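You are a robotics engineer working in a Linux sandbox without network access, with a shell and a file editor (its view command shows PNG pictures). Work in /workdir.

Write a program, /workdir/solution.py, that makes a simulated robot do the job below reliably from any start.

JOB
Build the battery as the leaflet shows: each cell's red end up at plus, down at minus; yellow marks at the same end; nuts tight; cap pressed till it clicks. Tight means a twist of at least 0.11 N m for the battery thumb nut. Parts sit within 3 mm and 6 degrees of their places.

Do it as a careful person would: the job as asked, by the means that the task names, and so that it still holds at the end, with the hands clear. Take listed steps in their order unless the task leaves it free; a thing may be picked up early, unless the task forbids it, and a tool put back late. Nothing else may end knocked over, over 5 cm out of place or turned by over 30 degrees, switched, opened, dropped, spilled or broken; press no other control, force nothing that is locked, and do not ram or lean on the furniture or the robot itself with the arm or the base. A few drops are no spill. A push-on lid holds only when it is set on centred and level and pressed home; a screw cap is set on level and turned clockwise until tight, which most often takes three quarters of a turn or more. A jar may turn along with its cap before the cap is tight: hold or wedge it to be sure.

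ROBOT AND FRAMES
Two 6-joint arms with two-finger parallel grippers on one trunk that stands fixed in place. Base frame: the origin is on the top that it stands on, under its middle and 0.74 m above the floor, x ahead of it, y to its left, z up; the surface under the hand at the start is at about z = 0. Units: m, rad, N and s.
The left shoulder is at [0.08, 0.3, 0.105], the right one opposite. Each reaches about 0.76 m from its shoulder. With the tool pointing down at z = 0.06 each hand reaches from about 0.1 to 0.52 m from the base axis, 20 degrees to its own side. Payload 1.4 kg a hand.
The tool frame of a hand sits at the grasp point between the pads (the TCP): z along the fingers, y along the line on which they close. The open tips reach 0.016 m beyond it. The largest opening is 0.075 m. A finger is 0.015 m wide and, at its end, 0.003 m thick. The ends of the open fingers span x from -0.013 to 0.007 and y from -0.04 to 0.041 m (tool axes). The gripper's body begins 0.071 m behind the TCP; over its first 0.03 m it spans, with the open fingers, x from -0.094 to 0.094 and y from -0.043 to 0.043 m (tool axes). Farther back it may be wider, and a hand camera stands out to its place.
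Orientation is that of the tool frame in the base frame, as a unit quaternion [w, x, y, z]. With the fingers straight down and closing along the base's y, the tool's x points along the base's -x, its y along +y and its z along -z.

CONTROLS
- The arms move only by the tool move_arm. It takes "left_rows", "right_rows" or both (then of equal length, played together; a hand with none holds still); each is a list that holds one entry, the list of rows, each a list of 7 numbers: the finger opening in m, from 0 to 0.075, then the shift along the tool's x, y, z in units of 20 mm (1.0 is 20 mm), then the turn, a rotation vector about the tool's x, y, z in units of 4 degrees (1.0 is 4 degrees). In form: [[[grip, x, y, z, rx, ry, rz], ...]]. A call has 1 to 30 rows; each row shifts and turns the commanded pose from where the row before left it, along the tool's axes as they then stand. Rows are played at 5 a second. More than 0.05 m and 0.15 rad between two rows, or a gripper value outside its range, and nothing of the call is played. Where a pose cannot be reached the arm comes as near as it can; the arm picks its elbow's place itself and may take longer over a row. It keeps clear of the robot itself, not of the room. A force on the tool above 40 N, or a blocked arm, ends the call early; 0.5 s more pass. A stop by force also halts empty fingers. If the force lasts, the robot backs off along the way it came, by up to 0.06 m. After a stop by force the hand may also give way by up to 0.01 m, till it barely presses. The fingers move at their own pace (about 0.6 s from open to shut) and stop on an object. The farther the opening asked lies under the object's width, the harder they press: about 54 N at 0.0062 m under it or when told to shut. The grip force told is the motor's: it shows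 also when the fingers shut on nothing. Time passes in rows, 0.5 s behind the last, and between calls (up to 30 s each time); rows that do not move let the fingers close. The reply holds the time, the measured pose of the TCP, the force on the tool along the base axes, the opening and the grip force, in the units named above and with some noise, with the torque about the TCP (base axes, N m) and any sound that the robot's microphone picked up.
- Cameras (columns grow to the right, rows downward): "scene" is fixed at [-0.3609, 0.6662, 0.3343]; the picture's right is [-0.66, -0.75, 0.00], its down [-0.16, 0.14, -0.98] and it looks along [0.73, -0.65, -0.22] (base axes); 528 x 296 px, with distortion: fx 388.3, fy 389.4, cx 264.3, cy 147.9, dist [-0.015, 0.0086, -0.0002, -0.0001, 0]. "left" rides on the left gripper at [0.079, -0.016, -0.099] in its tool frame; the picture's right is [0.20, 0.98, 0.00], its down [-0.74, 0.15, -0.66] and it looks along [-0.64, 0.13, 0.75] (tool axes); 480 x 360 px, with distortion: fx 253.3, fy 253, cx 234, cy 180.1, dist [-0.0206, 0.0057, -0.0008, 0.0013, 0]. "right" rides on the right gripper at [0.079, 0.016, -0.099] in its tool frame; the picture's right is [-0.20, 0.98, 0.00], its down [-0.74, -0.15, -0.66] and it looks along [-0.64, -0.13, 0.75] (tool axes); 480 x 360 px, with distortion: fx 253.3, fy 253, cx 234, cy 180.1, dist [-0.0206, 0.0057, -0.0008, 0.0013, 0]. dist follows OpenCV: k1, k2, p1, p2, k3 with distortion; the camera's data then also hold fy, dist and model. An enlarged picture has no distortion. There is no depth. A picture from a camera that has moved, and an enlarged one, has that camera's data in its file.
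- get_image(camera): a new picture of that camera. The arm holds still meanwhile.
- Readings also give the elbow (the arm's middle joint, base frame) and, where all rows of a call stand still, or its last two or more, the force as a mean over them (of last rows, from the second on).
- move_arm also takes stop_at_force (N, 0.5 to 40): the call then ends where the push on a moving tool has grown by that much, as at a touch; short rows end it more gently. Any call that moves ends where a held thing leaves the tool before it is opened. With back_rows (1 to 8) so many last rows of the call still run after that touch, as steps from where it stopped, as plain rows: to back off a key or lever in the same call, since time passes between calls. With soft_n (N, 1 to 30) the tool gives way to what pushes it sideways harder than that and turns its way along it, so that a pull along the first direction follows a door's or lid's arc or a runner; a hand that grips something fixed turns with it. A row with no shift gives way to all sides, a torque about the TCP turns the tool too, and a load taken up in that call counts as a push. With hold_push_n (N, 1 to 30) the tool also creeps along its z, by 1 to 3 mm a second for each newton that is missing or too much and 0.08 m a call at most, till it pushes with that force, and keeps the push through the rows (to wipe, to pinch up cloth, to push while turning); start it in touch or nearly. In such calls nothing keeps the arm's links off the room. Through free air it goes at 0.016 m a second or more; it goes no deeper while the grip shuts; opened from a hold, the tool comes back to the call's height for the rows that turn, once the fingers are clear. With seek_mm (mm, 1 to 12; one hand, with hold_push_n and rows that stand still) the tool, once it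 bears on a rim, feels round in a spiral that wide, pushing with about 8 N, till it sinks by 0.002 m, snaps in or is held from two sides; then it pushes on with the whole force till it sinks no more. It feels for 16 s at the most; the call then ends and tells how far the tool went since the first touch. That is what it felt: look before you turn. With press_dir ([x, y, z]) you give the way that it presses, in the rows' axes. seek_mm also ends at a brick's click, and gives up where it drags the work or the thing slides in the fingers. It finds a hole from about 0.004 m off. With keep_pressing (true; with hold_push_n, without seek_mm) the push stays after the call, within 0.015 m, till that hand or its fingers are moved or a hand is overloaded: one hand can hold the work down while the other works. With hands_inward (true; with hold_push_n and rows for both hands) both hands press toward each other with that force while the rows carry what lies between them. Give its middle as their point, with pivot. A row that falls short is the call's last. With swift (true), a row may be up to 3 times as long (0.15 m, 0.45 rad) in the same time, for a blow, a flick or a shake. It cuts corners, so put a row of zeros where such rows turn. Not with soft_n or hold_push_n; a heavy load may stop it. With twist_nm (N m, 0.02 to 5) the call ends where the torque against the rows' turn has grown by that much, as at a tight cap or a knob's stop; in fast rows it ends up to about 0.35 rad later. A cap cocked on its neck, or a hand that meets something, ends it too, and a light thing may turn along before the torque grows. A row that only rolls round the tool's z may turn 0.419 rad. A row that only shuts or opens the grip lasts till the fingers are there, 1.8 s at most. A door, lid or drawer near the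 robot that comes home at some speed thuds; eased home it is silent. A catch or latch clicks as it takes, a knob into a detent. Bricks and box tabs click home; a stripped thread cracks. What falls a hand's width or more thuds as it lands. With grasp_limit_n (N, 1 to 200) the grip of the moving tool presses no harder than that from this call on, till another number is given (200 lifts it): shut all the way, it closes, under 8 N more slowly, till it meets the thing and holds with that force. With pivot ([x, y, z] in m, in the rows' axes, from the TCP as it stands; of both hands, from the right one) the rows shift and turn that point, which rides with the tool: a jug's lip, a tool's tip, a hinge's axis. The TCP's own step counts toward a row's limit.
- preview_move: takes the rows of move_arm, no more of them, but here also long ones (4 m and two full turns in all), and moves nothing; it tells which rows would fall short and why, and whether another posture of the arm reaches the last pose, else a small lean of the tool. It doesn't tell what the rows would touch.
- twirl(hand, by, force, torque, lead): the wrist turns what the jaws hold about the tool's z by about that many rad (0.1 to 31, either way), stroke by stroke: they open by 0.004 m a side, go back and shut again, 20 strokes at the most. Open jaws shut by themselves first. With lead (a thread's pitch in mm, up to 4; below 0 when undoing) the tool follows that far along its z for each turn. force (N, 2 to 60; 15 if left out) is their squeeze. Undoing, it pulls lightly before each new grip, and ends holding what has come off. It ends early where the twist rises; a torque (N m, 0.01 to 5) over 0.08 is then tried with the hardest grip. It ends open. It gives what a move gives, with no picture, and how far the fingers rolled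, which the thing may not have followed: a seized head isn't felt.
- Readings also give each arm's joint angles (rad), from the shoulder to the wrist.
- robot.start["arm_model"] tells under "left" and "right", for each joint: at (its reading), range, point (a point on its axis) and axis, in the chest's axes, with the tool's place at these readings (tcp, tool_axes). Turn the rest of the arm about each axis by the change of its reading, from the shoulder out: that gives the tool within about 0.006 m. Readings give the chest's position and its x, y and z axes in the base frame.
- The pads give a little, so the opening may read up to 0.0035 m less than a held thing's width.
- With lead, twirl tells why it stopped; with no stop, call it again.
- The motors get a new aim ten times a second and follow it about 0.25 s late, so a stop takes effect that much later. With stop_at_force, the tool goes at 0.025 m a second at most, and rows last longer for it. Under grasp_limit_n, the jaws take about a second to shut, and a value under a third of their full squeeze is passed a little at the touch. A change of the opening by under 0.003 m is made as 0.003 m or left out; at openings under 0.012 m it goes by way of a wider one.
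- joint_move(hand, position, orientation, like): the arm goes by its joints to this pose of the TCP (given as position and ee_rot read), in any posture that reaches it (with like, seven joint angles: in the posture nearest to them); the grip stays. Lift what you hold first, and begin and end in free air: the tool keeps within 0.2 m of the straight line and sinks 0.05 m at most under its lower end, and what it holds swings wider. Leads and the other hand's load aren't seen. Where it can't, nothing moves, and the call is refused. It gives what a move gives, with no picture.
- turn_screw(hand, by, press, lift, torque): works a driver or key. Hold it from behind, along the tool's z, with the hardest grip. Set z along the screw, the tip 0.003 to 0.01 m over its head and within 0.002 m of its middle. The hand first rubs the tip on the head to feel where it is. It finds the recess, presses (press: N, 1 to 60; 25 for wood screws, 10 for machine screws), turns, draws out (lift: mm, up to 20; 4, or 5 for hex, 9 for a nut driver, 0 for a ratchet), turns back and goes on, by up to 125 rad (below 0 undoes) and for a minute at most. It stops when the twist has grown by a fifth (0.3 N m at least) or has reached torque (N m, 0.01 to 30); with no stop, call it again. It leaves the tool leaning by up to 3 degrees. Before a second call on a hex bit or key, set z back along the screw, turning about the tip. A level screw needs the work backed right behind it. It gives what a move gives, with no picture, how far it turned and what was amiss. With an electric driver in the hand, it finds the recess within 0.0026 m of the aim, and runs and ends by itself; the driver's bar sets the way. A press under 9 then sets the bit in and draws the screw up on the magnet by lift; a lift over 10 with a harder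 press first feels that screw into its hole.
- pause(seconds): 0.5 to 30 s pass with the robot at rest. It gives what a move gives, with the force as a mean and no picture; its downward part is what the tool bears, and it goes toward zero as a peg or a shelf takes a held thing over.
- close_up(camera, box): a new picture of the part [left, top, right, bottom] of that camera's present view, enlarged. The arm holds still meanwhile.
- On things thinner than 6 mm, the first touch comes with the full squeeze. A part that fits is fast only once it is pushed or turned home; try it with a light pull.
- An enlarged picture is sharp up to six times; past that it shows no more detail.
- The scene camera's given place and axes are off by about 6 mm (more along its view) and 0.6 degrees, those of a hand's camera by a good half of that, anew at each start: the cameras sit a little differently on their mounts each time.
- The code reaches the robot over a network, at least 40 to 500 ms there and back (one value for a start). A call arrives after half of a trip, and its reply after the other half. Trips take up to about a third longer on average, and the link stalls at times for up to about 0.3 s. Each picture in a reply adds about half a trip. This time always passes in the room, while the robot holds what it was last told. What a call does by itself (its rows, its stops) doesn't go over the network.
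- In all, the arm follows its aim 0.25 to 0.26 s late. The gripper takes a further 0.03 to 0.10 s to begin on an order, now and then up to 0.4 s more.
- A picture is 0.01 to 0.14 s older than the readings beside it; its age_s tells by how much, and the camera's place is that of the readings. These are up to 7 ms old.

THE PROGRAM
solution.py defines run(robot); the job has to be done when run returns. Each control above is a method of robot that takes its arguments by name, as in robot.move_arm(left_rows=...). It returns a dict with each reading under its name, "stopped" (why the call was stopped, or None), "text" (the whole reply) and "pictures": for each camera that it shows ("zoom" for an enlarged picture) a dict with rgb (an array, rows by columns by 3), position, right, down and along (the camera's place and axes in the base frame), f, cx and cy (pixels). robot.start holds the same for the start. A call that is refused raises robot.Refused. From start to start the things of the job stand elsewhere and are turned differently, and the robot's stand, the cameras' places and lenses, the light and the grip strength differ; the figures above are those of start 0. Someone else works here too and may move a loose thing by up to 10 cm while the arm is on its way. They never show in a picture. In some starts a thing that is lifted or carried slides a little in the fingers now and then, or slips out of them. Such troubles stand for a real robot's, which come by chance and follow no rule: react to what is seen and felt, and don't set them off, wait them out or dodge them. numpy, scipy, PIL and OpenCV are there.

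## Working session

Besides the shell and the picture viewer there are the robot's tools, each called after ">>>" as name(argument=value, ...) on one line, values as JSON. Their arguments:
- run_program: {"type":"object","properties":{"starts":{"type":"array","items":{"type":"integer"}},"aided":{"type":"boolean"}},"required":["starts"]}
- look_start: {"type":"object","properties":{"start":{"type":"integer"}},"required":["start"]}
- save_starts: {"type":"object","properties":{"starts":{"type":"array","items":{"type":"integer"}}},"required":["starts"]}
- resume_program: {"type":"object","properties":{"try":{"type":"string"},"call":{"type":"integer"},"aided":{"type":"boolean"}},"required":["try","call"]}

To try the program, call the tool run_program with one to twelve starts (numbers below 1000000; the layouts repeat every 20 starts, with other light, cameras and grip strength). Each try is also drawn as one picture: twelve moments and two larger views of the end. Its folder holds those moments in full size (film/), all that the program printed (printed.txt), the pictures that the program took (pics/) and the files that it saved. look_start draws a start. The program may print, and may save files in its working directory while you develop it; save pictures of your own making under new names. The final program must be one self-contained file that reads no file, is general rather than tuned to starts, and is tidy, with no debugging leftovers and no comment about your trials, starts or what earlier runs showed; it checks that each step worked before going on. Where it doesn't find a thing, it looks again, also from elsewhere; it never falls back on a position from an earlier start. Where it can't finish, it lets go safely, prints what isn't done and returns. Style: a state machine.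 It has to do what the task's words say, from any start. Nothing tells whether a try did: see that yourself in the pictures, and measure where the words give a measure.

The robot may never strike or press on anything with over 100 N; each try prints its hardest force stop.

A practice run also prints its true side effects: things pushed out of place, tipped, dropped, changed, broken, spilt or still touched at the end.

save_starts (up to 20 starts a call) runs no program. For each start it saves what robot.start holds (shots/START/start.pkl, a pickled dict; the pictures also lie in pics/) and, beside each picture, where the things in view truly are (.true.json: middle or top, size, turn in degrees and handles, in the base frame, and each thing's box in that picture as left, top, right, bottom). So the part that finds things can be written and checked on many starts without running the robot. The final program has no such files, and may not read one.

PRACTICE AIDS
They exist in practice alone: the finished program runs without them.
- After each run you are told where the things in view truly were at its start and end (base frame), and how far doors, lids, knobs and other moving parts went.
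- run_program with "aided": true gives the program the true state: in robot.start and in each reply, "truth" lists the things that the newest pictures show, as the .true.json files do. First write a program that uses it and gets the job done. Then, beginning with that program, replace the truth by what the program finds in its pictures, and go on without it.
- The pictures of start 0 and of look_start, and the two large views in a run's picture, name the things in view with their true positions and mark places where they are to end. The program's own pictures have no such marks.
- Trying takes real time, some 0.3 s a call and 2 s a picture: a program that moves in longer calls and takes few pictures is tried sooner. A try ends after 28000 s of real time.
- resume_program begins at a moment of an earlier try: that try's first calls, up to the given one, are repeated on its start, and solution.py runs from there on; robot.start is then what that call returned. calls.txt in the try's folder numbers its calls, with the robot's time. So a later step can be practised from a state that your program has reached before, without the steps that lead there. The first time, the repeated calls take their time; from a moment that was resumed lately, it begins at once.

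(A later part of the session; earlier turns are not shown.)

```bash
cd /workdir && cat src/s5_room*
```

```text
# ---------------------------------------------------------------------------------------------
# The room: what stands where, and how to move without touching it

HORIZON = 0.08
CLUTTER_TOP = 0.105
JOINT_WEIGHTS = np.array([1.5, 1.5, 1.2, 0.7, 0.7, 0.5])
JOINT_MARGIN = 2.5 * DEG
MAST = np.array([(0, 0, 0.02, 0.044), (0, 0, 0.07, 0.034),
                 *[(0.02 - z / 4, 0, z, 0.024) for z in np.arange(0.11, 0.5, 0.03)]])
DOWN = frame(turn=(0, math.pi, 0))


class Room:
    def __init__(self, arms):
        self.arms = arms
        self.things = []
        self.screens = []
        self.doubt = 0.05

    def of_kind(self, *kinds):
        return [thing for thing in self.things if thing.kind in kinds]

    def besides(self, *things):
        return [thing for thing in self.things + self.screens if thing not in things]

    def landing(self, eye, ray):
        """Where a ray meets the top of a plate, a tray's floor or the table."""
        for thing in sorted(self.of_kind(COVER, HOLDER, KIT_TRAY, CELL_TRAY), key=lambda thing: -thing.middle[2]):
            level = TRAY_FLOOR if thing.kind in (KIT_TRAY, CELL_TRAY) else thing.middle[2] + thing.kind.middle[2]
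            point = on_level(eye, ray, level)
            if np.all(np.abs(apply(inverse(thing.pose), point)[:2]) < thing.kind.high[:2]):
                return point
        return on_level(eye, ray)

    def rim_beside(self, thing):
        """The direction of the tray's rim if a cell stands close to it, where a socket may wedge it."""
        for tray in self.of_kind(CELL_TRAY):
            inset = tray.kind.high[:2] - np.abs(apply(inverse(tray.pose), thing.middle)[:2])
            if thing.kind is CELL and abs(thing.pose[2, 2]) > 0.9 and 0 < inset.min() < 0.026:
                return tray.pose[:3, inset.argmax()]
        return None

    def clearance(self, centres, radii, skip=(), floor=True):
        """Least distance from the table and the things, for each of several sets of spheres."""
        shape = centres.shape[:2]
        points, radii = centres.reshape(-1, 3), np.broadcast_to(radii, shape).ravel()
        bottoms = points[:, 2] - radii
        gaps = np.minimum(bottoms if floor else np.inf + bottoms, HORIZON)
        low = np.flatnonzero(bottoms < CLUTTER_TOP + 0.03)
        low_points, low_radii = points[low], radii[low]
        for thing in self.besides(*skip):
            if thing in self.screens:
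                gaps = np.minimum(gaps, thing.distance(points) - radii - 0.005)
            else:
                reach = length(thing.kind.high - thing.kind.middle) + 0.03
                near = low[((low_points - thing.middle) ** 2).sum(1) < (reach + low_radii) ** 2]
                gaps[near] = np.minimum(gaps[near], thing.distance(points[near]) - radii[near])
        return gaps.reshape(shape).min(1)

    def other(self, arm):
        return self.arms[arm is self.arms[0]]

    def robot_clearance(self, arm, tools, centres, radii, parked=False):
        """Least distance of an arm from the mast, its own foot and axis, and the other arm, as it is or parked."""
        other = self.other(arm)
        tool, its_centres, its_radii = other.spheres(other.home if parked else other.joints)
        fixed = np.vstack([MAST, np.c_[its_centres[0], its_radii],
                           np.c_[apply(tool[0], HAND_BULK[:, :3]), HAND_BULK[:, 3]],
                           *[np.r_[each.foot + (-0.02, 0, 0.045), 0.085] for each in self.arms]])
        hand = apply(tools, HAND_BULK[:, :3])
        moving = np.concatenate([hand, centres[:, 3:]], axis=1)
        gaps = length(moving[:, :, None] - fixed[:, :3]) - fixed[:, 3] - np.r_[HAND_BULK[:, 3], radii[3:]][:, None]
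        own = length(hand[:, :, None] - centres[:, None, :3]) - HAND_BULK[:, 3:] - 0.035
        barred = [2 * length(hand - apply(pose, HAND_BULK[:, :3])).max(1) - 0.07 for pose in arm.barred]
        off_axis = length((centres[:, -1] - arm.foot)[:, :2]) - 0.04
        return np.min([gaps.min((1, 2)), own.min((1, 2)), off_axis, *barred], axis=0)

    def arm_clearance(self, arm, joints, skip=()):
        """Least distances of an arm with its load from the things and from the robot, its lowest point, its place."""
        tools, centres, radii = arm.spheres(joints)
        spheres = hand_spheres(arm.gap)
        if arm.held:
            load = apply(arm.hold, arm.held.kind.hull)
            spheres = np.r_[spheres, np.c_[load, np.zeros(len(load))]]
        hand = apply(tools, spheres[:, :3])
        gaps = np.c_[np.minimum(self.clearance(hand, spheres[:, 3], [arm.held, *skip]),
                                self.clearance(centres[:, 1:], radii[1:], [arm.held])),
                     self.robot_clearance(arm, tools, centres, radii)]
        return gaps, (hand[..., 2] - spheres[:, 3]).min(1), tools[:, :3, 3]

    def is_roomy(self, gaps):
        return (gaps > (0.015 + self.doubt, 0.02)).all(1)

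    def route(self, arm, goal, ceiling):
        """Joint waypoints that keep clear of things and, away from both ends, above the ceiling."""
        ends = np.array([arm.joints, goal])
        end_gaps, end_lows, end_places = self.arm_clearance(arm, ends)

        def is_clear(joints):
            gaps, lows, places = self.arm_clearance(arm, joints)
            away = places[:, None] - end_places
            wanted = np.minimum((end_gaps - 0.002 + 0.25 * length(away)[..., None]).min(1), (0.01 + self.doubt, 0.015))
            height = np.minimum((end_lows - 0.02 + length(away[..., :2])).min(1), ceiling)
            return (gaps >= wanted).all(1) & (lows >= height)

        def line_is_clear(start, end):
            count = 2 + int(np.abs((end - start) * JOINT_WEIGHTS).max() / 0.03)
            return is_clear(np.linspace(start, end, count)).all()

        if line_is_clear(*ends):
            return list(ends)
        shares = np.clip(RANDOM.uniform(-0.5, 1.5, (400, 1)), 0, 1)
        nodes = ends[0] + shares * (ends[1] - ends[0]) + RANDOM.normal(size=(400, 6)) * RANDOM.uniform(0.05, 0.5, (400, 1))
        nodes = np.clip(nodes, arm.limits[:, 0] + JOINT_MARGIN, arm.limits[:, 1] - JOINT_MARGIN)
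        nodes = nodes[(np.abs(nodes[:, 4] - math.pi / 2) < 1.3) & (nodes[:, 2] < 2.6)]
        gaps, lows, _ = self.arm_clearance(arm, nodes)
        nodes = np.r_[ends, nodes[self.is_roomy(gaps) & (lows > ceiling + 0.01)][:90]]
        costs = length((nodes[:, None] - nodes) * JOINT_WEIGHTS) + 0.2
        checked = {}
        for _ in range(400):
            distances, previous = dijkstra(costs, indices=1, return_predecessors=True)
            if np.isinf(distances[0]):
                break
            path = [0]
            while path[-1] != 1:
                path.append(previous[path[-1]])
            for edge in zip(path, path[1:]):
                if edge not in checked:
                    checked[edge] = line_is_clear(*nodes[list(edge)])
                if not checked[edge]:
                    costs[edge] = costs[edge[::-1]] = np.inf
                    break
            else:
                return list(nodes[path])
        return None

    def travel(self, arm, goal):
        """Takes an arm to joint angles, high over the work if there is such a way."""
        path = self.route(arm, goal, CLUTTER_TOP) or self.route(arm, goal, 0.0)
        if not path:
            raise Setback(f'there is no free way for the {arm.side} arm')
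        arm.follow(path)

    def park(self, arm):
        if np.abs(arm.joints - arm.home).max() > 0.05:
            self.travel(arm, arm.home)

    def give_way_to(self, arm):
        self.park(self.other(arm))


# ---------------------------------------------------------------------------------------------
# Looking for things

PARTS = {CELL: 6, HOLDER: 1, COVER: 1, BLOCK: 1, BAR: 2, CAP: 1, NUT: 2}
SURE = {CAP: 0.75, NUT: 0.45}
FLOOR_CELL = 0.004
FLOOR_GRID = np.stack(np.meshgrid(np.arange(-0.3, 1.1, FLOOR_CELL), np.arange(-1, 1, FLOOR_CELL), [0.0],
                                  indexing='ij'), -1)[:, :, 0]


def match_on_floor(inner_map, outer_map, size, turns, open_behind=False):
    """Pose of the rectangle that best fills with the inner map and is bordered by the outer one."""
    half = int((length(np.array(size)) / 2 + 0.03) / FLOOR_CELL)
    offsets = np.stack(np.meshgrid(*[np.arange(-half, half + 1) * FLOOR_CELL] * 2, indexing='ij'), -1)
    best = -np.inf, None
    for turn in turns:
        local = offsets @ spin(turn)[:2, :2]
        over = (np.abs(local) - np.array(size) / 2).max(-1)
        inner = (over < 0) * np.where(over > -0.025, 1, 0.3)
        outer = (over > 0) & (over < 0.025) & ~(open_behind & (local[..., 0] > size[0] / 4))
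        scores = sum(cv2.filter2D(image, -1, (mask / mask.sum()).astype(np.float32), borderType=cv2.BORDER_CONSTANT)
                     for image, mask in ((inner_map, inner), (outer_map, outer))) / 2
        cell = np.unravel_index(scores.argmax(), scores.shape)
        if scores[cell] > best[0]:
            best = scores[cell], frame(FLOOR_GRID[cell], (0, 0, turn))
    return best[1]


class Eyes:
    """Takes pictures with the hand cameras and keeps the room up to date."""

    def __init__(self, link, room):
        self.link, self.room, self.arms = link, room, link.arms
        self.calibration = Calibration(self.arms)
        self.wide_views = []
        self.green = None
        self.mirages = []

    def shoot(self, arm, points=None):
        """A picture of the whole view, or enlarged round some points."""
        focal, centre, size = arm.lens
        width, middle = size[0], size / 2
        if points is not None:
            local = apply(inverse(arm.pose @ arm.camera), points)
            pixels = np.clip(focal * local[:, :2] / np.maximum(local[:, 2:], 0.02) + centre, 0, size)
            width = np.clip((np.ptp(pixels, axis=0) * size[0] / size).max() + 12, size[0] / 6, size[0])
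            middle = (pixels.min(0) + pixels.max(0)) / 2
        box = math.ceil(width / 4) * 4 * size / size[0]
        corner = np.clip(middle - box / 2, 0, size - box).astype(int)
        reply = self.link.call('close_up', camera=arm.side, box=[int(v) for v in (*corner, *(corner + box))])
        view = View(arm, reply['pictures']['zoom'])
        if points is None:
            self.wide_views.append(view)
        return view

    def framed(self, arm, tools, points):
        """Share of the points that lie in the picture and clear of the fingers, for each tool pose."""
        focal, centre, size = arm.lens
        in_tool = apply(inverse(tools), points)
        local = apply(inverse(arm.camera), in_tool)
        pixels = focal * local[..., :2] / np.maximum(local[..., 2:], 1e-3) + centre
        share = cast(arm.camera[:3, 3], in_tool.reshape(-1, 3), [(frame(), hand_hulls(arm.gap))])[0]
        return (np.all((pixels > 8) & (pixels < size - 8), axis=-1) & (share.reshape(len(tools), -1) > 1)).mean(1)

    def unhidden(self, eye, points, skip):
        bodies = [(thing.pose, thing.kind.bulk) for thing in self.room.besides(*skip)]
        return cast(eye, points, bodies)[0] > 0.97

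    def viewpoints(self, arm, points, distances, count=3000):
        """Random postures, high over the work, from which the arm's camera sees the points."""
        focal, centre, size = arm.lens
        tilts = RANDOM.normal(size=(count, 3)) * (0.45, 0.45, 0)
        tools = frame(turn=tilts) @ spin(RANDOM.uniform(0, 2 * math.pi, count)) @ DOWN
        pixels = RANDOM.uniform((0.15, 0.1), (0.85, 0.5), (count, 2)) * size
        rays = unit(np.c_[(pixels - centre) / focal, np.ones(count)]) * RANDOM.uniform(*distances, (count, 1))
        tools[:, :3, 3] = points.mean(0) - (tools[:, :3, :3] @ apply(arm.camera, rays)[..., None])[..., 0]
        tools = tools[tools[:, 2, 3] > CLUTTER_TOP + TIP_Z + self.room.doubt]
        joints, room, _ = arm.solve(tools)
        keep = (room > 2 * JOINT_MARGIN) & (np.abs(joints[:, 4] - math.pi / 2) < 1.1)
        if keep.any():
            gaps, lows, _ = self.room.arm_clearance(arm, joints[keep])
            keep[keep] = (self.room.is_roomy(gaps) & (lows > CLUTTER_TOP + self.room.doubt)
                          & (self.framed(arm, tools[keep], points) > 0.95))
        return joints[keep], apply(tools[keep], arm.camera[:3, 3])

    def look(self, points, skip=(), arms=None, near=0.3, avoid=(), wider=0.0):
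        """An enlarged picture of some points; an arm moves if no camera sees them well.

        Avoid lists places of the camera that the new one should differ from.
        """
        arms = [arm for arm in arms or self.arms if not arm.held]
        middle = points.mean(0)

        def faults(eyes):
            sight = eyes - middle
            repeats = sum(unit(sight) @ unit(eye - middle) > math.cos(20 * DEG) for eye in avoid)
            return 12 * np.maximum(length(sight) - near, 0) + 10 * np.maximum(0.75 - unit(sight)[:, 2], 0) + 4 * repeats

        options = []
        for arm in arms:
            eye = apply(arm.pose, arm.camera[:3, 3])
            if self.framed(arm, arm.pose[None], points)[0] > 0.95:
                options.append((faults(eye[None])[0], arm, None, eye))
        if not any(option[0] < 0.5 and self.unhidden(option[3], points, skip).mean() > 0.85 for option in options):
            for arm in arms:
                joints, eyes = self.viewpoints(arm, points, (0.16, max(near, length(middle - arm.foot))))
                costs = 0.5 + faults(eyes) + length((joints - arm.joints) * JOINT_WEIGHTS)
                options += [(costs[k], arm, joints[k], eyes[k]) for k in np.argsort(costs)[:25]]
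        if not options:
            return None
        _, arm, joints, _ = min(options, key=lambda option: option[0] + 8 * (~self.unhidden(option[3], points, skip)).mean())
        if joints is not None:
            self.room.give_way_to(arm)
            self.room.travel(arm, joints)
        return self.shoot(arm, np.r_[points, around(middle, wider)])

    def floor_map(self, test, height=0.0, favour=1):
        """From above, from -1 to 1: how surely the points at a height show where a test of the picture holds."""
        votes, total = np.zeros((2, *FLOOR_GRID.shape[:2]), np.float32)
        for view in self.wide_views:
            view.settle()
            match, seen = view.look_up(test(view), FLOOR_GRID + height * EZ)
            weight = seen * (0.3 * view.eye[2] / length(view.eye - FLOOR_GRID) ** 2) ** 2
            votes += weight * np.where(match, favour, -1)
            total += weight * np.where(match, favour, 1)
        return votes / (total + 5e-3)

    def map_fixtures(self):
        """Finds the leaflet, with the wall behind it, and the two trays."""
        green = self.green = self.floor_map(View.shows_table)
        beige = np.minimum(-green, 0.75 + 0.25 * self.floor_map(View.shows_tray))
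        low = (self.floor_map(View.shows_table, 0.12) > 0.1) | (FLOOR_GRID[..., 0] < 0.15)
        tall = np.where(low, -1, -self.floor_map(View.shows_table, 0, 3)).astype(np.float32)
        printed = self.floor_map(View.shows_print, 0.06, 2)
        stand = match_on_floor(tall + 0.5 * printed, -0.6 * tall, (LEAFLET_DEPTH, 0.42),
                               np.arange(-60, 61, 2) * DEG, open_behind=True)
        self.room.screens = [Thing(LEAFLET, stand @ frame(-LEAFLET_DEPTH / 2 * EX, -LEAFLET_SLOPE * EY)),
                             Thing(WALL, stand @ frame(LEAFLET_DEPTH / 2 * EX))]
        self.room.things = self.room.besides(*self.room.screens, *self.room.of_kind(KIT_TRAY, CELL_TRAY))
        for screen in self.room.screens:
            beige[screen.distance(FLOOR_GRID) < 0] = -1
        for kind in (KIT_TRAY, CELL_TRAY):
            tray = Thing(kind, match_on_floor(beige, green, 2 * kind.high[:2], np.arange(0, 180, 3) * DEG))
            beige[tray.distance(FLOOR_GRID) < 0.01] = -1
            self.room.things.append(tray)

    def recognise(self, view, kind, skip=()):
        """Things of a kind in a picture, leaving out the known ones and the leaflet's drawings."""
        known = self.room.besides(*skip)
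        found = detect(view, kind, known, self.room.landing, self.room.doubt)
        solid = [thing for thing in known if thing.kind is not (CELL_TRAY if kind is CELL else KIT_TRAY)]
        return [thing for thing in found if not any(thing.overlaps(other) for other in solid)]

    def calibrate(self, arm, cradle, count):
        """Shows the cradle to an arm's camera from postures that differ as much as they can."""
        self.room.give_way_to(arm)
        visited, used = [arm.joints], 0
        for _ in range(2 * count):
            outline = apply(cradle.pose, CRADLE.corners)
            joints, eyes = self.viewpoints(arm, outline, (0.2, max(0.35, length(cradle.middle - arm.foot))))
            if not len(joints):
                break
            novelty = length(joints[:, None] - np.array(visited)).min(1) - 0.25 * length(joints - arm.joints)
            best = next((k for k in np.argsort(-novelty) if unit(eyes[k] - cradle.middle)[2] > 0.45
                         and self.unhidden(eyes[k], outline, [cradle]).mean() > 0.8), 0)
            visited.append(joints[best])
            self.room.travel(arm, joints[best])
            view = self.shoot(arm, around(cradle.middle, 0.075 + 0.03 / (1 + used)))
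            used += self.learn(view, cradle)
            self.shoot(arm)
            if used == count:
                return
        if used < count / 2:
            raise Setback(f'the {arm.side} camera has seen too little of the cradle')

    def learn(self, view, cradle):
        for sighted in detect(view, CRADLE, [], on_level, 0.05)[:1]:
            fit = Fit([sighted], [view], [], frame(sighted.middle), spread(15, 5), (1.5, 1, 0.6))
            if fit.support > 0.6 and self.calibration.update(view, fit):
                cradle.pose = self.calibration.cradle_pose(self.calibration.state)
                return True
        return False

    def search_spots(self, focus):
        """Places on the table within reach, those nearest to the points of the focus first."""
        spots = FLOOR_GRID[::10, ::10].reshape(-1, 3) + 0.012 * EZ
        reach = np.min([length(spots - arm.foot) for arm in self.arms], axis=0)
        spots = spots[(reach > 0.08) & (reach < 0.7) & (spots[:, 0] > -0.1) & (length(spots) > 0.07)]
        for thing in self.room.besides(*self.room.of_kind(KIT_TRAY, CELL_TRAY)):
            spots = spots[thing.distance(spots) > 0]
        return spots[np.argsort(length(spots[:, None] - np.array(focus)).min(1))]

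    def sweep(self, focus, size=0.035):
        """Pictures that cover the table bit by bit, starting at the focus, for things up to a size."""
        spots = self.search_spots(focus)
        while len(spots):
            view = self.look(around(spots[0], size), near=0.36, wider=3 * size)
            covered = np.arange(len(spots)) == 0
            if view:
                yield view
                seen = self.unhidden(view.eye, spots, []) & (length(spots - view.eye) < 0.5)
                for offset in around(np.zeros(3), 0.63 * size):
                    seen &= view.look_up(view.free, spots + offset)[1]
                covered |= seen
            spots = spots[~covered]

    def refit_trays(self):
        for tray in self.room.of_kind(KIT_TRAY, CELL_TRAY):
            outline = apply(tray.pose, tray.kind.bulk[0].rim)
            views = sorted(self.wide_views, key=lambda view: -view.look_up(view.free, outline)[1].mean()
                           / length(view.eye - tray.middle))[:5]
            fit = Fit([tray], views, self.room.besides(tray), tray.pose, spread((15, 15, 0.2), (0.1, 0.1, 6)),
                      (12, 8, 5, 3, 2))
            if fit.support > 0.4:
                fit.accept()

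    def lacking(self):
        return [kind for kind, count in PARTS.items() if len(self.room.of_kind(kind)) < count]

    def note_parts(self, view):
        """Adds the missing parts that a picture shows, once an enlarged one bears them out."""
        for kind in self.lacking():
            for sighted in self.recognise(view, kind):
                if kind not in self.lacking() or sum(sighted.overlaps(other) for other in self.mirages) > 1:
                    continue
                close = self.shoot(view.arm, around(sighted.middle, kind.radius + 0.01))
                found = self.recognise(close, kind)
                if found and found[0].merit > SURE.get(kind, 0.55):
                    self.room.things.append(found[0])

    def search(self, focus, kinds, pictures=70):
        """Looks over the table, from the focus outward, till no part of the kinds is missing."""
        for number, view in enumerate(self.sweep(focus)):
            self.note_parts(view)
            if number == pictures or not set(kinds) & set(self.lacking()):
                return

    def refit(self, view, things, pivot, tight, loose):
        """Corrects the pose of a rigid group, with more leeway if that suits far better; gives the fit's support."""
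        others = self.room.besides(*things)
        fit = Fit(things, [view], others, pivot, tight, (3, 2, 1.2, 0.8, 0.6))
        if fit.support < 0.75:
            wide = Fit(things, [view], others, pivot, loose, (8, 5, 3, 2, 1, 0.6))
            if wide.support > max(fit.support + 0.12, 0.65):
                fit = wide
        if fit.support < 0.4 or fit.count < 20:
            return 0.0
        fit.accept()
        return fit.support

    def forget(self, thing):
        self.room.things.remove(thing)
        self.mirages.append(thing)

    def track(self, arm, thing):
        """Brings a loose thing's pose up to date from where the camera is; forgets it if it has gone."""
        view = self.shoot(arm, around(thing.middle, thing.kind.radius + 0.01))
        float_height = apply(thing.pose, thing.kind.hull)[:, 2].min() - self.room.landing(thing.middle, -EZ)[2]
        if abs(float_height) < 3 * MM:
            thing.pose = shifted(thing.pose, -float_height * EZ)
        support = self.refit(view, [thing], frame(thing.middle), spread((2.5, 2.5, 0.35), (0.7, 0.7, 4)),
                             spread((6, 6, 2), 10))
        if support > 0.7 or support > 0.5 and view.colour_score(thing.kind, thing.pose[None])[0] > 0.45:
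            return
        self.forget(thing)
        self.note_parts(self.shoot(arm))
        raise Setback(f'the {thing.kind.name} is no longer where it was')

    def measure_hold(self, arm):
        """Measures how a thing sits between the fingers: as it was gripped, unless it has plainly slid."""
        thing = arm.held
        view = self.shoot(arm, around(thing.middle, thing.kind.radius + 0.005))
        others, pads = self.room.besides(thing), view.tool @ frame((TIP_Z - 6 * MM) * EZ)
        loose = spread((3, 1.5, 4), (1.5, 12, 1.5))
        thing.pose = view.tool @ arm.first_hold
        fit = Fit([thing], [view], others, pads, spread((0.6, 1.5, 0.45), 0.8), (3, 2, 1.2, 0.8, 0.6))
        has_slid = length(fit.step[[0, 2]]) > 2 * MM
        if has_slid or fit.support < 0.75:
            slides = RANDOM.normal(size=(1500, 2, 3)) * spread((5, 0, 6), (0, 20, 0)).reshape(2, 3)
            poses = pads @ frame(slides[:, 0], slides[:, 1]) @ inverse(pads) @ thing.pose
            likely = poses[view.colour_score(thing.kind, poses, 1 * MM).argmax()]
            wide = max((Fit([Thing(thing.kind, pose)], [view], others, pads, loose, (6, 4, 3, 2, 1, 0.6))
                        for pose in (thing.pose, fit.pose, likely)), key=lambda fit: fit.support)
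            if wide.support > max(fit.support + (-0.05 if has_slid else 0.12), 0.55):
                fit, arm.first_hold = wide, inverse(view.tool) @ wide.pose
        if fit.support > 0.3:
            arm.hold = inverse(view.tool) @ fit.pose
        arm.note_reading()
        return fit

    def ground_follows(self, before, thing, foot):
        """Whether the ground at a gripped thing's foot has gone with the hand since an earlier picture."""
        after = self.shoot(before.arm, around(foot, 0.04))
        motion = after.tool @ inverse(before.tool)
        spots = foot + np.mgrid[-30:31, -30:31, :1].reshape(3, -1).T * MM
        shades, seen = before.look_up(before.rgb, spots)
        seen &= cast(before.eye, spots, [(thing.pose, thing.kind.bulk)])[0] > 1
        seen &= cast(after.eye, spots, [(motion @ thing.pose, thing.kind.bulk)])[0] > 1
        later, shown = after.look_up(after.rgb, np.stack([spots, apply(motion, spots)]))
        stayed, followed = np.abs(later - shades)[:, seen & shown.all(0)].sum((1, 2))
        return followed < 0.85 * stayed

    def gauge_hold(self, arm, drop):
        """Moves a held thing along the line of sight to where a touch has shown it to be, lower by a drop."""
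        sight = arm.held.middle - apply(arm.pose, arm.camera[:3, 3])
        arm.hold = arm.first_hold = inverse(arm.pose) @ shifted(arm.held.pose, -sight * drop / sight[2])
        arm.note_reading()

    def track_build(self, view, build):
        """Brings the pose of the cradle, with all that is on it, up to date; gives whether it was made out."""
        cradle = build[0]
        level = frame(cradle.pose[:3, 3] * (1, 1, 0), heading(cradle.pose) * EZ) @ inverse(cradle.pose)
        for thing in build:
            thing.pose = level @ thing.pose
        height, tilt = (0.15, 0.1) if view.arm.held and view.arm.held.kind in (HOLDER, COVER) else (0.8, 0.4)
        return self.refit(view, build, frame(cradle.middle), spread((2, 2, height), (tilt, tilt, 2)),
                          spread((8, 8, height), (tilt, tilt, 8))) > 0.5

    def follow_build(self, arm, build, axis, angle):
        """Like track_build, where the build may have gone along with a turn of the hand by up to an angle."""
        others = self.room.besides(*build)
        view = self.shoot(arm, apply(build[0].pose, CRADLE.corners))

        def support(motion):
            moved = [Thing(thing.kind, motion @ thing.pose) for thing in build]
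            return Fit(moved, [view], others, frame(moved[0].middle), spread((4, 4, 1), (0.4, 0.4, 4)),
                       (4, 2, 1)).support

        motion = max(turned_about(axis, np.arange(0, angle + 3 * DEG, 7 * DEG)), key=support)
        for thing in build:
            thing.pose = motion @ thing.pose
        return self.track_build(view, build)

    def find_build(self, build):
        """Searches for the cradle, with all that is on it, round where it was."""
        cradle = build[0]
        places = [(thing.kind, inverse(cradle.pose) @ thing.pose) for thing in build]
        whole = Kind('battery', [solid.placed(pose) for kind, pose in places for solid in kind.solids], [], by_top=True)
        whole.anchors = [(colour, apply(pose, spot), area) for kind, pose in places
                         for colour, spot, area in kind.anchors if kind is not NUT and pose[2, 2] > 0]
        for _, view in zip(range(12), self.sweep([cradle.middle], 0.09)):
            for found in detect(view, whole, self.room.besides(*build), on_level, self.room.doubt):
                motion = found.pose @ inverse(cradle.pose)
                for thing in build:
                    thing.pose = motion @ thing.pose
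                return
        raise Setback('the cradle was not found again')
```

```bash
cd /workdir && cat src/s2_shapes*
```

```text
# ---------------------------------------------------------------------------------------------
# Shapes of the things and of the hand

COLOURS = {
    'table': (74, 113, 96), 'beige': (140, 133, 115), 'red': (198, 66, 60), 'green': (70, 118, 70),
    'orange': (208, 112, 56), 'copper': (128, 76, 42), 'yellow': (205, 165, 54), 'board': (54, 88, 60),
    'blue': (60, 100, 186), 'navy': (25, 45, 90), 'white': (230, 231, 232), 'paper': (200, 196, 184),
    'steel': (165, 166, 165), 'mirror': (108, 108, 95), 'grey': (126, 131, 137), 'shade': (90, 94, 99),
    'slate': (82, 84, 88), 'rod': (76, 88, 80), 'finger': (56, 56, 56), 'dark': (38, 38, 39)}
COLOUR_INDEX = {name: index for index, name in enumerate(COLOURS)}


class Solid:
    """Upright prism over a rounded rectangle; a very thin one is a mark on a face."""

    def __init__(self, colour, size, radius, z, at=(0, 0), fillet=0.0, edges=True):
        self.colour = COLOUR_INDEX[colour]
        self.half = np.r_[size, z[1] - z[0]] * MM / 2
        self.centre = np.r_[at, (z[0] + z[1]) / 2] * MM
        self.radius, self.fillet, self.edges = radius * MM, fillet * MM, edges
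        self.is_mark = z[1] - z[0] < 0.2
        self.faces = ((1,) if z[0] > 0 else (-1,)) if self.is_mark else (1, -1)
        self.reach = length(self.half)
        angles = np.linspace(0, 2 * math.pi, 32 if radius else 4, endpoint=False)
        normals = np.c_[np.cos(angles), np.sin(angles), 0 * angles]
        offsets = np.abs(normals[:, :2]) @ (self.half[:2] - self.radius) + self.radius
        self.normals = np.r_[normals, [EZ, -EZ]]
        self.offsets = np.r_[offsets, self.half[2], self.half[2]] + self.normals @ self.centre
        self.rim, self.outward = self.outline(int(np.clip(1.2 * sum(size), 20, 120)))

    def outline(self, count):
        """Evenly spaced points round the prism at mid height, with their outward normals."""
        quarter = np.linspace(0, math.pi / 2, 13)
        angles = np.concatenate([quarter + k * math.pi / 2 for k in range(4)] + [[2 * math.pi]])
        signs = np.repeat([[1, 1], [-1, 1], [-1, -1], [1, -1], [1, 1]], [13, 13, 13, 13, 1], axis=0)
        path = signs * (self.half[:2] - self.radius) + self.radius * np.c_[np.cos(angles), np.sin(angles)]
        run = np.r_[0, np.cumsum(length(np.diff(path, axis=0)) + 1e-9)]
        stations = (np.arange(count) + 0.5) / count * run[-1]
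        x, y, angle = (np.interp(stations, run, values) for values in (*path.T, angles))
        return np.c_[x, y, 0 * x] + self.centre, np.c_[np.cos(angle), np.sin(angle), 0 * x]

    def placed(self, pose):
        """A copy moved by a pose that keeps it upright or turns it over."""
        solid, shift = copy.copy(self), apply(pose, self.centre) - self.centre
        solid.centre, solid.rim = self.centre + shift, self.rim + shift
        solid.offsets = self.offsets + self.normals @ shift
        solid.faces = [up * round(pose[2, 2]) for up in self.faces]
        return solid

    def distance(self, points):
        """Signed distance of points from the surface."""
        over = np.abs(points - self.centre) - self.half
        flat = over[..., :2] + self.radius
        side = length(np.maximum(flat, 0)) + np.minimum(flat.max(-1), 0) - self.radius
        return (np.hypot(np.maximum(side, 0), np.maximum(over[..., 2], 0))
                + np.minimum(np.maximum(side, over[..., 2]), 0))

    def skin(self, pitch):
        """Points on the faces, with their normals."""
        steps = [((np.arange(n) + 0.5) / n * 2 - 1) * half for half in self.half
                 for n in [max(1, round(2 * half / pitch))]]
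        rim, outward = self.outline(max(8, int(4 * self.half[:2].sum() / pitch)))
        grid = np.array([(x, y, 0) for x in steps[0] for y in steps[1]]) + self.centre
        grid = grid[self.distance(grid) < 0]
        points = [grid + up * self.half[2] * EZ for up in self.faces]
        normals = [np.tile(up * EZ, (len(grid), 1)) for up in self.faces]
        if not self.is_mark:
            points += [rim + z * EZ for z in steps[2]]
            normals += [outward] * len(steps[2])
        return np.vstack(points), np.vstack(normals)

    def contour(self, eye):
        """Points on the edges as seen from the eye, and directions leading out across them."""
        facing = (self.outward * (eye - self.rim)).sum(1)
        along = np.cross(EZ, self.outward)
        points, across = [], []
        for up in self.faces:
            cap_seen = up * (eye[2] - self.centre[2]) > self.half[2]
            loop = self.rim + up * self.half[2] * EZ
            corner = self.outward + up * EZ
            out = unit(np.cross(along, loop - eye))
            out *= np.sign((out * corner).sum(1))[:, None]
            keep = (facing > 0) != cap_seen
            if self.is_mark:
                keep = np.full(len(loop), cap_seen)
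                out *= np.sign((out * self.outward).sum(1))[:, None]
            points.append((loop + self.fillet * (out - corner))[keep])
            across.append(out[keep])
        if not self.is_mark:
            count = int(np.clip(self.half[2] / MM, 2, 30))
            heights = ((np.arange(count) + 0.5) / count * 2 - 1) * (self.half[2] - self.fillet)
            bearing = math.atan2(*(eye - self.centre)[1::-1])
            for hand in (1, -1):
                out = EX
                for _ in range(3):
                    out = np.array([math.cos(bearing + hand * math.pi / 2),
                                    math.sin(bearing + hand * math.pi / 2), 0])
                    pivot = self.centre + np.sign(out) * (self.half - self.radius) + self.radius * out
                    bearing = math.atan2(*(eye - pivot)[1::-1])
                points.append(pivot + np.outer(heights, EZ))
                across.append(np.tile(out, (count, 1)))
        return np.vstack(points), np.vstack(across)


class Hull:
    """Convex body that only hides what lies behind it."""

    def __init__(self, corners, margin):
        planes = ConvexHull(corners).equations
        self.normals, self.offsets = planes[:, :3], margin - planes[:, 3]
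        self.centre = corners.mean(0)
        self.reach = length(corners - self.centre).max() + 2 * margin
        self.colour = COLOUR_INDEX['finger']


def disc(colour, diameter, z, at=(0, 0), **options):
    return Solid(colour, (diameter, diameter), diameter / 2, z, at, **options)


def layer(z, number=1):
    return z, z + 0.02 * number


class Kind:
    """A sort of thing: its solids, the coloured spots that give it away and how it can lie.

    Of a thing that is told by its top alone, only the colours that are open to the sky count.
    """

    def __init__(self, name, solids, anchors, symmetry=1, lies=(), by_top=False):
        self.name, self.solids, self.symmetry = name, solids, symmetry
        self.bulk = [solid for solid in solids if not solid.is_mark]
        self.low = np.min([solid.centre - solid.half for solid in self.bulk], axis=0)
        self.high = np.max([solid.centre + solid.half for solid in self.bulk], axis=0)
        self.middle = (self.low + self.high) / 2
        self.radius = length(self.high - self.middle)
        self.corners = np.stack(np.meshgrid(*np.c_[self.low, self.high]), -1).reshape(-1, 3)
        self.anchors = [(COLOUR_INDEX[colour], np.array(place) * MM, area * MM * MM)
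                        for colour, place, area in anchors]
        pitch = length(self.high - self.low) / 28
        rows = []
        for solid in solids:
            step = solid.half[:2].min() / 6 if solid.is_mark else pitch
            points, normals = solid.skin(step)
            bare = np.all([other.distance(points + 1e-5 * normals) > 0 for other in solids], axis=0)
            rows.append(np.c_[points, normals, np.tile((solid.colour, step ** 2), (len(points), 1))][bare])
        rows = np.vstack(rows)
        if by_top:
            above = rows[:, :3] + np.arange(1, 100, 3)[:, None, None] * MM * EZ
            rows = rows[(rows[:, 5] > 0) & np.all([solid.distance(above) > 0 for solid in self.bulk], axis=(0, 1))]
        self.patches = []
        for colour in np.unique(rows[:, 6]):
            own = rows[rows[:, 6] == colour]
            weight = own[:, 7].sum() ** 0.3
            own = own[RANDOM.permutation(len(own))[:120]]
            self.patches.append((int(colour), own[:, :3], own[:, 3:6], weight))
        self.hull = np.vstack([points for solid in self.bulk for points in (
            solid.skin(max(pitch * 1.5, 7 * MM))[0], *(solid.rim[::3] + up * solid.half[2] * EZ for up in (1, -1)))])
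        self.rests = [self.resting(frame(turn=np.array(turn) * DEG)) for turn in ((0, 0, 0), *lies)]

    def alike(self, pose, like):
        """The pose turned, as the thing's symmetry allows, to be nearest to another one."""
        angle = heading(inverse(pose) @ like)
        if self.symmetry:
            angle = round(angle * self.symmetry / (2 * math.pi)) * 2 * math.pi / self.symmetry
        return pose @ spin(angle)

    def resting(self, turn):
        """The turned thing with its middle over the origin and its lowest point at z = 0."""
        middle = apply(turn, self.middle)
        return shifted(turn, (-middle[0], -middle[1], -apply(turn, self.hull)[:, 2].min()))


ROD_X, ROD_TOP, CRADLE_TOP = 52, 96, 32
POCKETS = [(0, 12.5), (0, -12.5), (-25, 12.5), (-25, -12.5), (25, 12.5), (25, -12.5)]


def is_plus(pocket):
    """The red rings, as the leaflet has them with the yellow end towards +x."""
    return (pocket[0] == 0) == (pocket[1] > 0)


CRADLE = Kind('cradle', [
    Solid('slate', (81.8, 58), 5, (3, CRADLE_TOP), fillet=0.6), Solid('slate', (124, 58), 8, (0, 3), fillet=0.3),
    disc('yellow', 14, (3, 19.6), (ROD_X, 0), fillet=0.4), disc('slate', 14, (3, 19.6), (-ROD_X, 0)),
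    *[disc('rod', 4, (19.6, 84.4), (x, 0)) for x in (ROD_X, -ROD_X)],
    *[disc('white', 4.05, (84.4, 95), (x, 0)) for x in (ROD_X, -ROD_X)],
    *[disc('white', 2.4, (95, ROD_TOP), (x, 0), edges=False) for x in (ROD_X, -ROD_X)],
    *[disc('red' if is_plus(at) else 'white', 25.2, layer(CRADLE_TOP), at) for at in POCKETS],
    *[disc('dark', 21.6, layer(CRADLE_TOP, 2), at, edges=False) for at in POCKETS]],
    anchors=[('red', (0, 12.5, CRADLE_TOP), 120), ('yellow', (ROD_X, 0, 14), 250)])
CELL = Kind('cell', [
    disc('green', 21.3, (0, 58), fillet=0.45), disc('red', 21.22, (58, 70), fillet=0.75),
    disc('steel', 8, layer(70), edges=False), disc('steel', 17.6, layer(-0.02), edges=False)],
    anchors=[('red', (0, 0, 66), 400)], symmetry=0,
    lies=[(0, 90, 0), (180, 0, 0)])
HOLDER = Kind('top holder', [
    Solid('grey', (124, 58), 8.2, (0, 14), fillet=0.6),
    *[disc('yellow', 10, layer(14), (47, y)) for y in (17, -17)],
    *[disc('dark', 4.6, layer(14), (x, 0)) for x in (ROD_X, -ROD_X)],
    *[Solid('shade', (39.4, 12.4), 0, layer(14), (-12.5, y)) for y in (12.5, -12.5)],
    Solid('shade', (17.4, 43.4), 0, layer(14), (22, 0))],
    anchors=[('yellow', (47, 17, 14), 78)])
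BAR = Kind('link bar', [
    Solid('orange', (26, 11), 1, (2, 10), fillet=1), Solid('copper', (37.6, 10.8), 0.5, (0, 2.4), fillet=0.4)],
    anchors=[('orange', (0, 0, 6), 380)], symmetry=2, lies=[(90, 0, 0), (180, 0, 0)])
BLOCK = Kind('terminal block', [
    Solid('yellow', (8.1, 15.5), 1.5, (9.5, 22), fillet=0.85), Solid('board', (15.5, 41.7), 0.6, (0, 9.5), fillet=0.6),
    *[disc('steel', 5.4, layer(9.5), (0, y), edges=False) for y in (15, -15)]],
    anchors=[('yellow', (0, 0, 17), 200)], symmetry=2, lies=[(0, 90, 0)])
COVER = Kind('cover', [
    Solid('blue', (124, 58), 8.2, (0, 10), fillet=0.8), Solid('dark', (10.4, 18.4), 0, layer(10), (22, 0)),
    *[disc('navy', 4.7, layer(10), (x, 0)) for x in (ROD_X, -ROD_X)]],
    anchors=[('blue', (0, 0, 8), 7000)])
NUT = Kind('thumb nut', [
    disc('mirror', 17, (0, 12), edges=False), disc('steel', 17.4, layer(12)), disc('dark', 3.8, layer(12, 2))],
    anchors=[('steel', (0, 0, 11), 230), ('dark', (0, 0, 12), 11)], symmetry=0, lies=[(0, 90, 0)])
CAP = Kind('dust cap', [Solid('red', (14, 22), 2, (0, 13), fillet=1)],
           anchors=[('red', (0, 0, 6.5), 380)], symmetry=2, lies=[(0, 90, 0), (90, 0, 0)])
KIT_TRAY = Kind('kit tray', [
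    Solid('beige', (260, 220), 10, (0, 4)),
    *[Solid('beige', (244, 3.5), 0, (4, 10), (0, y)) for y in (108.2, -108.2)],
    *[Solid('beige', (3.5, 204), 0, (4, 10), (x, 0)) for x in (128.2, -128.2)],
    *[disc('beige', 6, (4, 10), (x, y), edges=False) for x in (125, -125) for y in (105, -105)]],
    anchors=[], symmetry=2)
CELL_TRAY = Kind('cell tray', [Solid('beige', (190, 150), 10, (0, 10)),
                               Solid('beige', (150, 100), 10, (10, 20), edges=False)], anchors=[], symmetry=2)
LEAFLET = Kind('leaflet', [Solid('paper', (325, 420), 0, (-150, 0), (162.5, 0))], anchors=[])
WALL = Kind('wall', [Solid('paper', (300, 3000), 0, (0, 1500), (150, 0))], anchors=[])
LEAFLET_SLOPE, LEAFLET_DEPTH = 54.5 * DEG, 0.193
TRAY_FLOOR = 4 * MM


class Thing:
    def __init__(self, kind, pose):
        self.kind, self.pose = kind, pose

    @property
    def middle(self):
        return apply(self.pose, self.kind.middle)

    def distance(self, points):
        local = apply(inverse(self.pose), points)
        return np.min([solid.distance(local) for solid in self.kind.bulk], axis=0)

    def overlaps(self, other):
        core = (self.kind.hull + self.kind.middle) / 2
        return other.distance(apply(self.pose, core)).min() < 0


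# A finger by height: the tool's z, its back and front edge in x, and its thickness.
FINGER = np.array([(16, -6, 7, 3), (7, -13, 7, 4.6), (-13, -32, 7, 7), (-33, -55, 7, 13),
                   (-55, -100, 7, 21)]) * MM
TIP_Z = FINGER[0, 0]
FULL_GAP = 0.075


def hand_hulls(gap):
    """The fingers and the gripper's body, as they hide things from the hand's camera."""
    hulls = []
    for hand in (1, -1):
        levels = [[(x, hand * (gap / 2 + y), z) for x in (back, front) for y in (0, thickness)]
                  for z, back, front, thickness in FINGER]
        hulls += [Hull(np.vstack(levels[i:j]), 0.7 * MM) for i, j in ((0, 3), (2, 5))]
    body = [(x, y, z) for x in (-0.105, 0.008) for y in (-0.065, 0.065) for z in (-0.054, -0.095)]
    return hulls + [Hull(np.array(body), 2 * MM)]


def hand_spheres(gap):
    """Spheres (x, y, z, radius) that fill the hand and its camera."""
    spheres = []
    for z in np.r_[14.5:0:-3.5, -2:-20:-5, -24:-55:-9] * MM:
        back, front, thickness = (np.interp(-z, -FINGER[:, 0], FINGER[:, k]) for k in (1, 2, 3))
        radius = thickness / 2
        for x in np.linspace(back + radius, front - radius, 2 + int((front - back) / (1.5 * thickness))):
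            spheres += [(x, hand * (gap / 2 + radius), z, radius) for hand in (1, -1)]
    spheres += [(x, y, z, 0.011) for x in np.linspace(-0.096, -0.002, 7)
                for y in np.linspace(-0.038, 0.038, 6) for z in (-0.066, -0.088)]
    spheres += [(x, y, -0.111, 0.02) for x, y in ((0.082, 0.014), (0.082, -0.014), (0.045, 0), (0.01, 0))]
    return np.array(spheres)


# The room that the robot keeps free round its hand when it nears itself, as spheres.
HAND_BULK = np.array([(-0.002, 0, -0.005, 0.025), (-0.025, 0, -0.065, 0.088), (-0.075, 0, -0.075, 0.04),
                      (0.08, 0, -0.11, 0.035), (0.025, 0, -0.115, 0.03)])
```

```bash
cd /workdir && ls runs | tail -30 && ls runs/048_start65 | head -20 && cat tmp/n1.py && cat runs/048_start65/printed.txt | tail -20; ls runs/048_start65/*.*
```

```text
036_start0
037_start0
038_start0
039_start0
040_start0
041_start0
042_start0
043_start0
044_start0
045_start0
046_start1
046_start16
046_start6
047_start1
047_start10
047_start16
048_start22
048_start23
048_start24
048_start27
048_start28
048_start65
049_start28
050_start28
051_start28
052_start28
053_start28
054_start28
055_start65
056_start1
calls.txt
ck
dev.txt
film
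film.png
log.pkl
pics
printed.txt
solution.py
views.pkl
import pickle,sys,re,numpy as np
def series(run,lo=0,hi=99999):
    p='/workdir/runs/'+run; log=pickle.load(open(p+'/log.pkl','rb')); m=re.search(r'#(\d+)',open(p+'/dev.txt').read()); n0=int(m.group(1))
    out=[]
    for i,(n,k,r) in enumerate(log):
        if not lo<=n0+i<=hi or n!='close_up': continue
        T=r.get('truth') or []
        c=[t for t in T if t['name']=='cell cradle']
        if not c: continue
        c=c[0]; a=np.radians(c['yaw']); d={}
        for t in T:
            if t['name']=='battery thumb nut' and t['centre'][2]>.09:
                x=(np.array(t['centre'][:2])-c['centre'][:2])@[np.cos(a),np.sin(a)]
                if abs(abs(x)-.052)<.004: d[1 if x>0 else 2]=(round(t['centre'][2]*1000),(t['yaw']-c['yaw'])%360)
        cov=[(round(t['centre'][2]*1000),t['tilt']) for t in T if t['name']=='battery cover' and t['centre'][2]>.08]
        out.append((n0+i,d,cov))
    return out
if __name__=='__main__':
    last={}
    S=[]
    for a in sys.argv[1:]:
        r,*b=a.split(':'); S+=series(r,*map(int,b))
    for k in (1,2):
        row=[]; cum=0; prev=None
        for n,d,cov in S:
            if k in d:
                if prev is not None: dd=(prev[1]-d[k][1]+20)%360-20; cum+=dd
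                if prev is None or dd or prev[0]!=d[k][0]: row.append('%d:%d/%d%s'%(n,d[k][0],cum,'t%d'%cov[0][1] if cov and cov[0][1] else ''))
                prev=d[k]
        print('nut',k,' '.join(row))
The battery is built.
1 setbacks
runs/048_start65/calls.txt
runs/048_start65/dev.txt
runs/048_start65/film.png
runs/048_start65/log.pkl
runs/048_start65/printed.txt
runs/048_start65/solution.py
runs/048_start65/views.pkl
```

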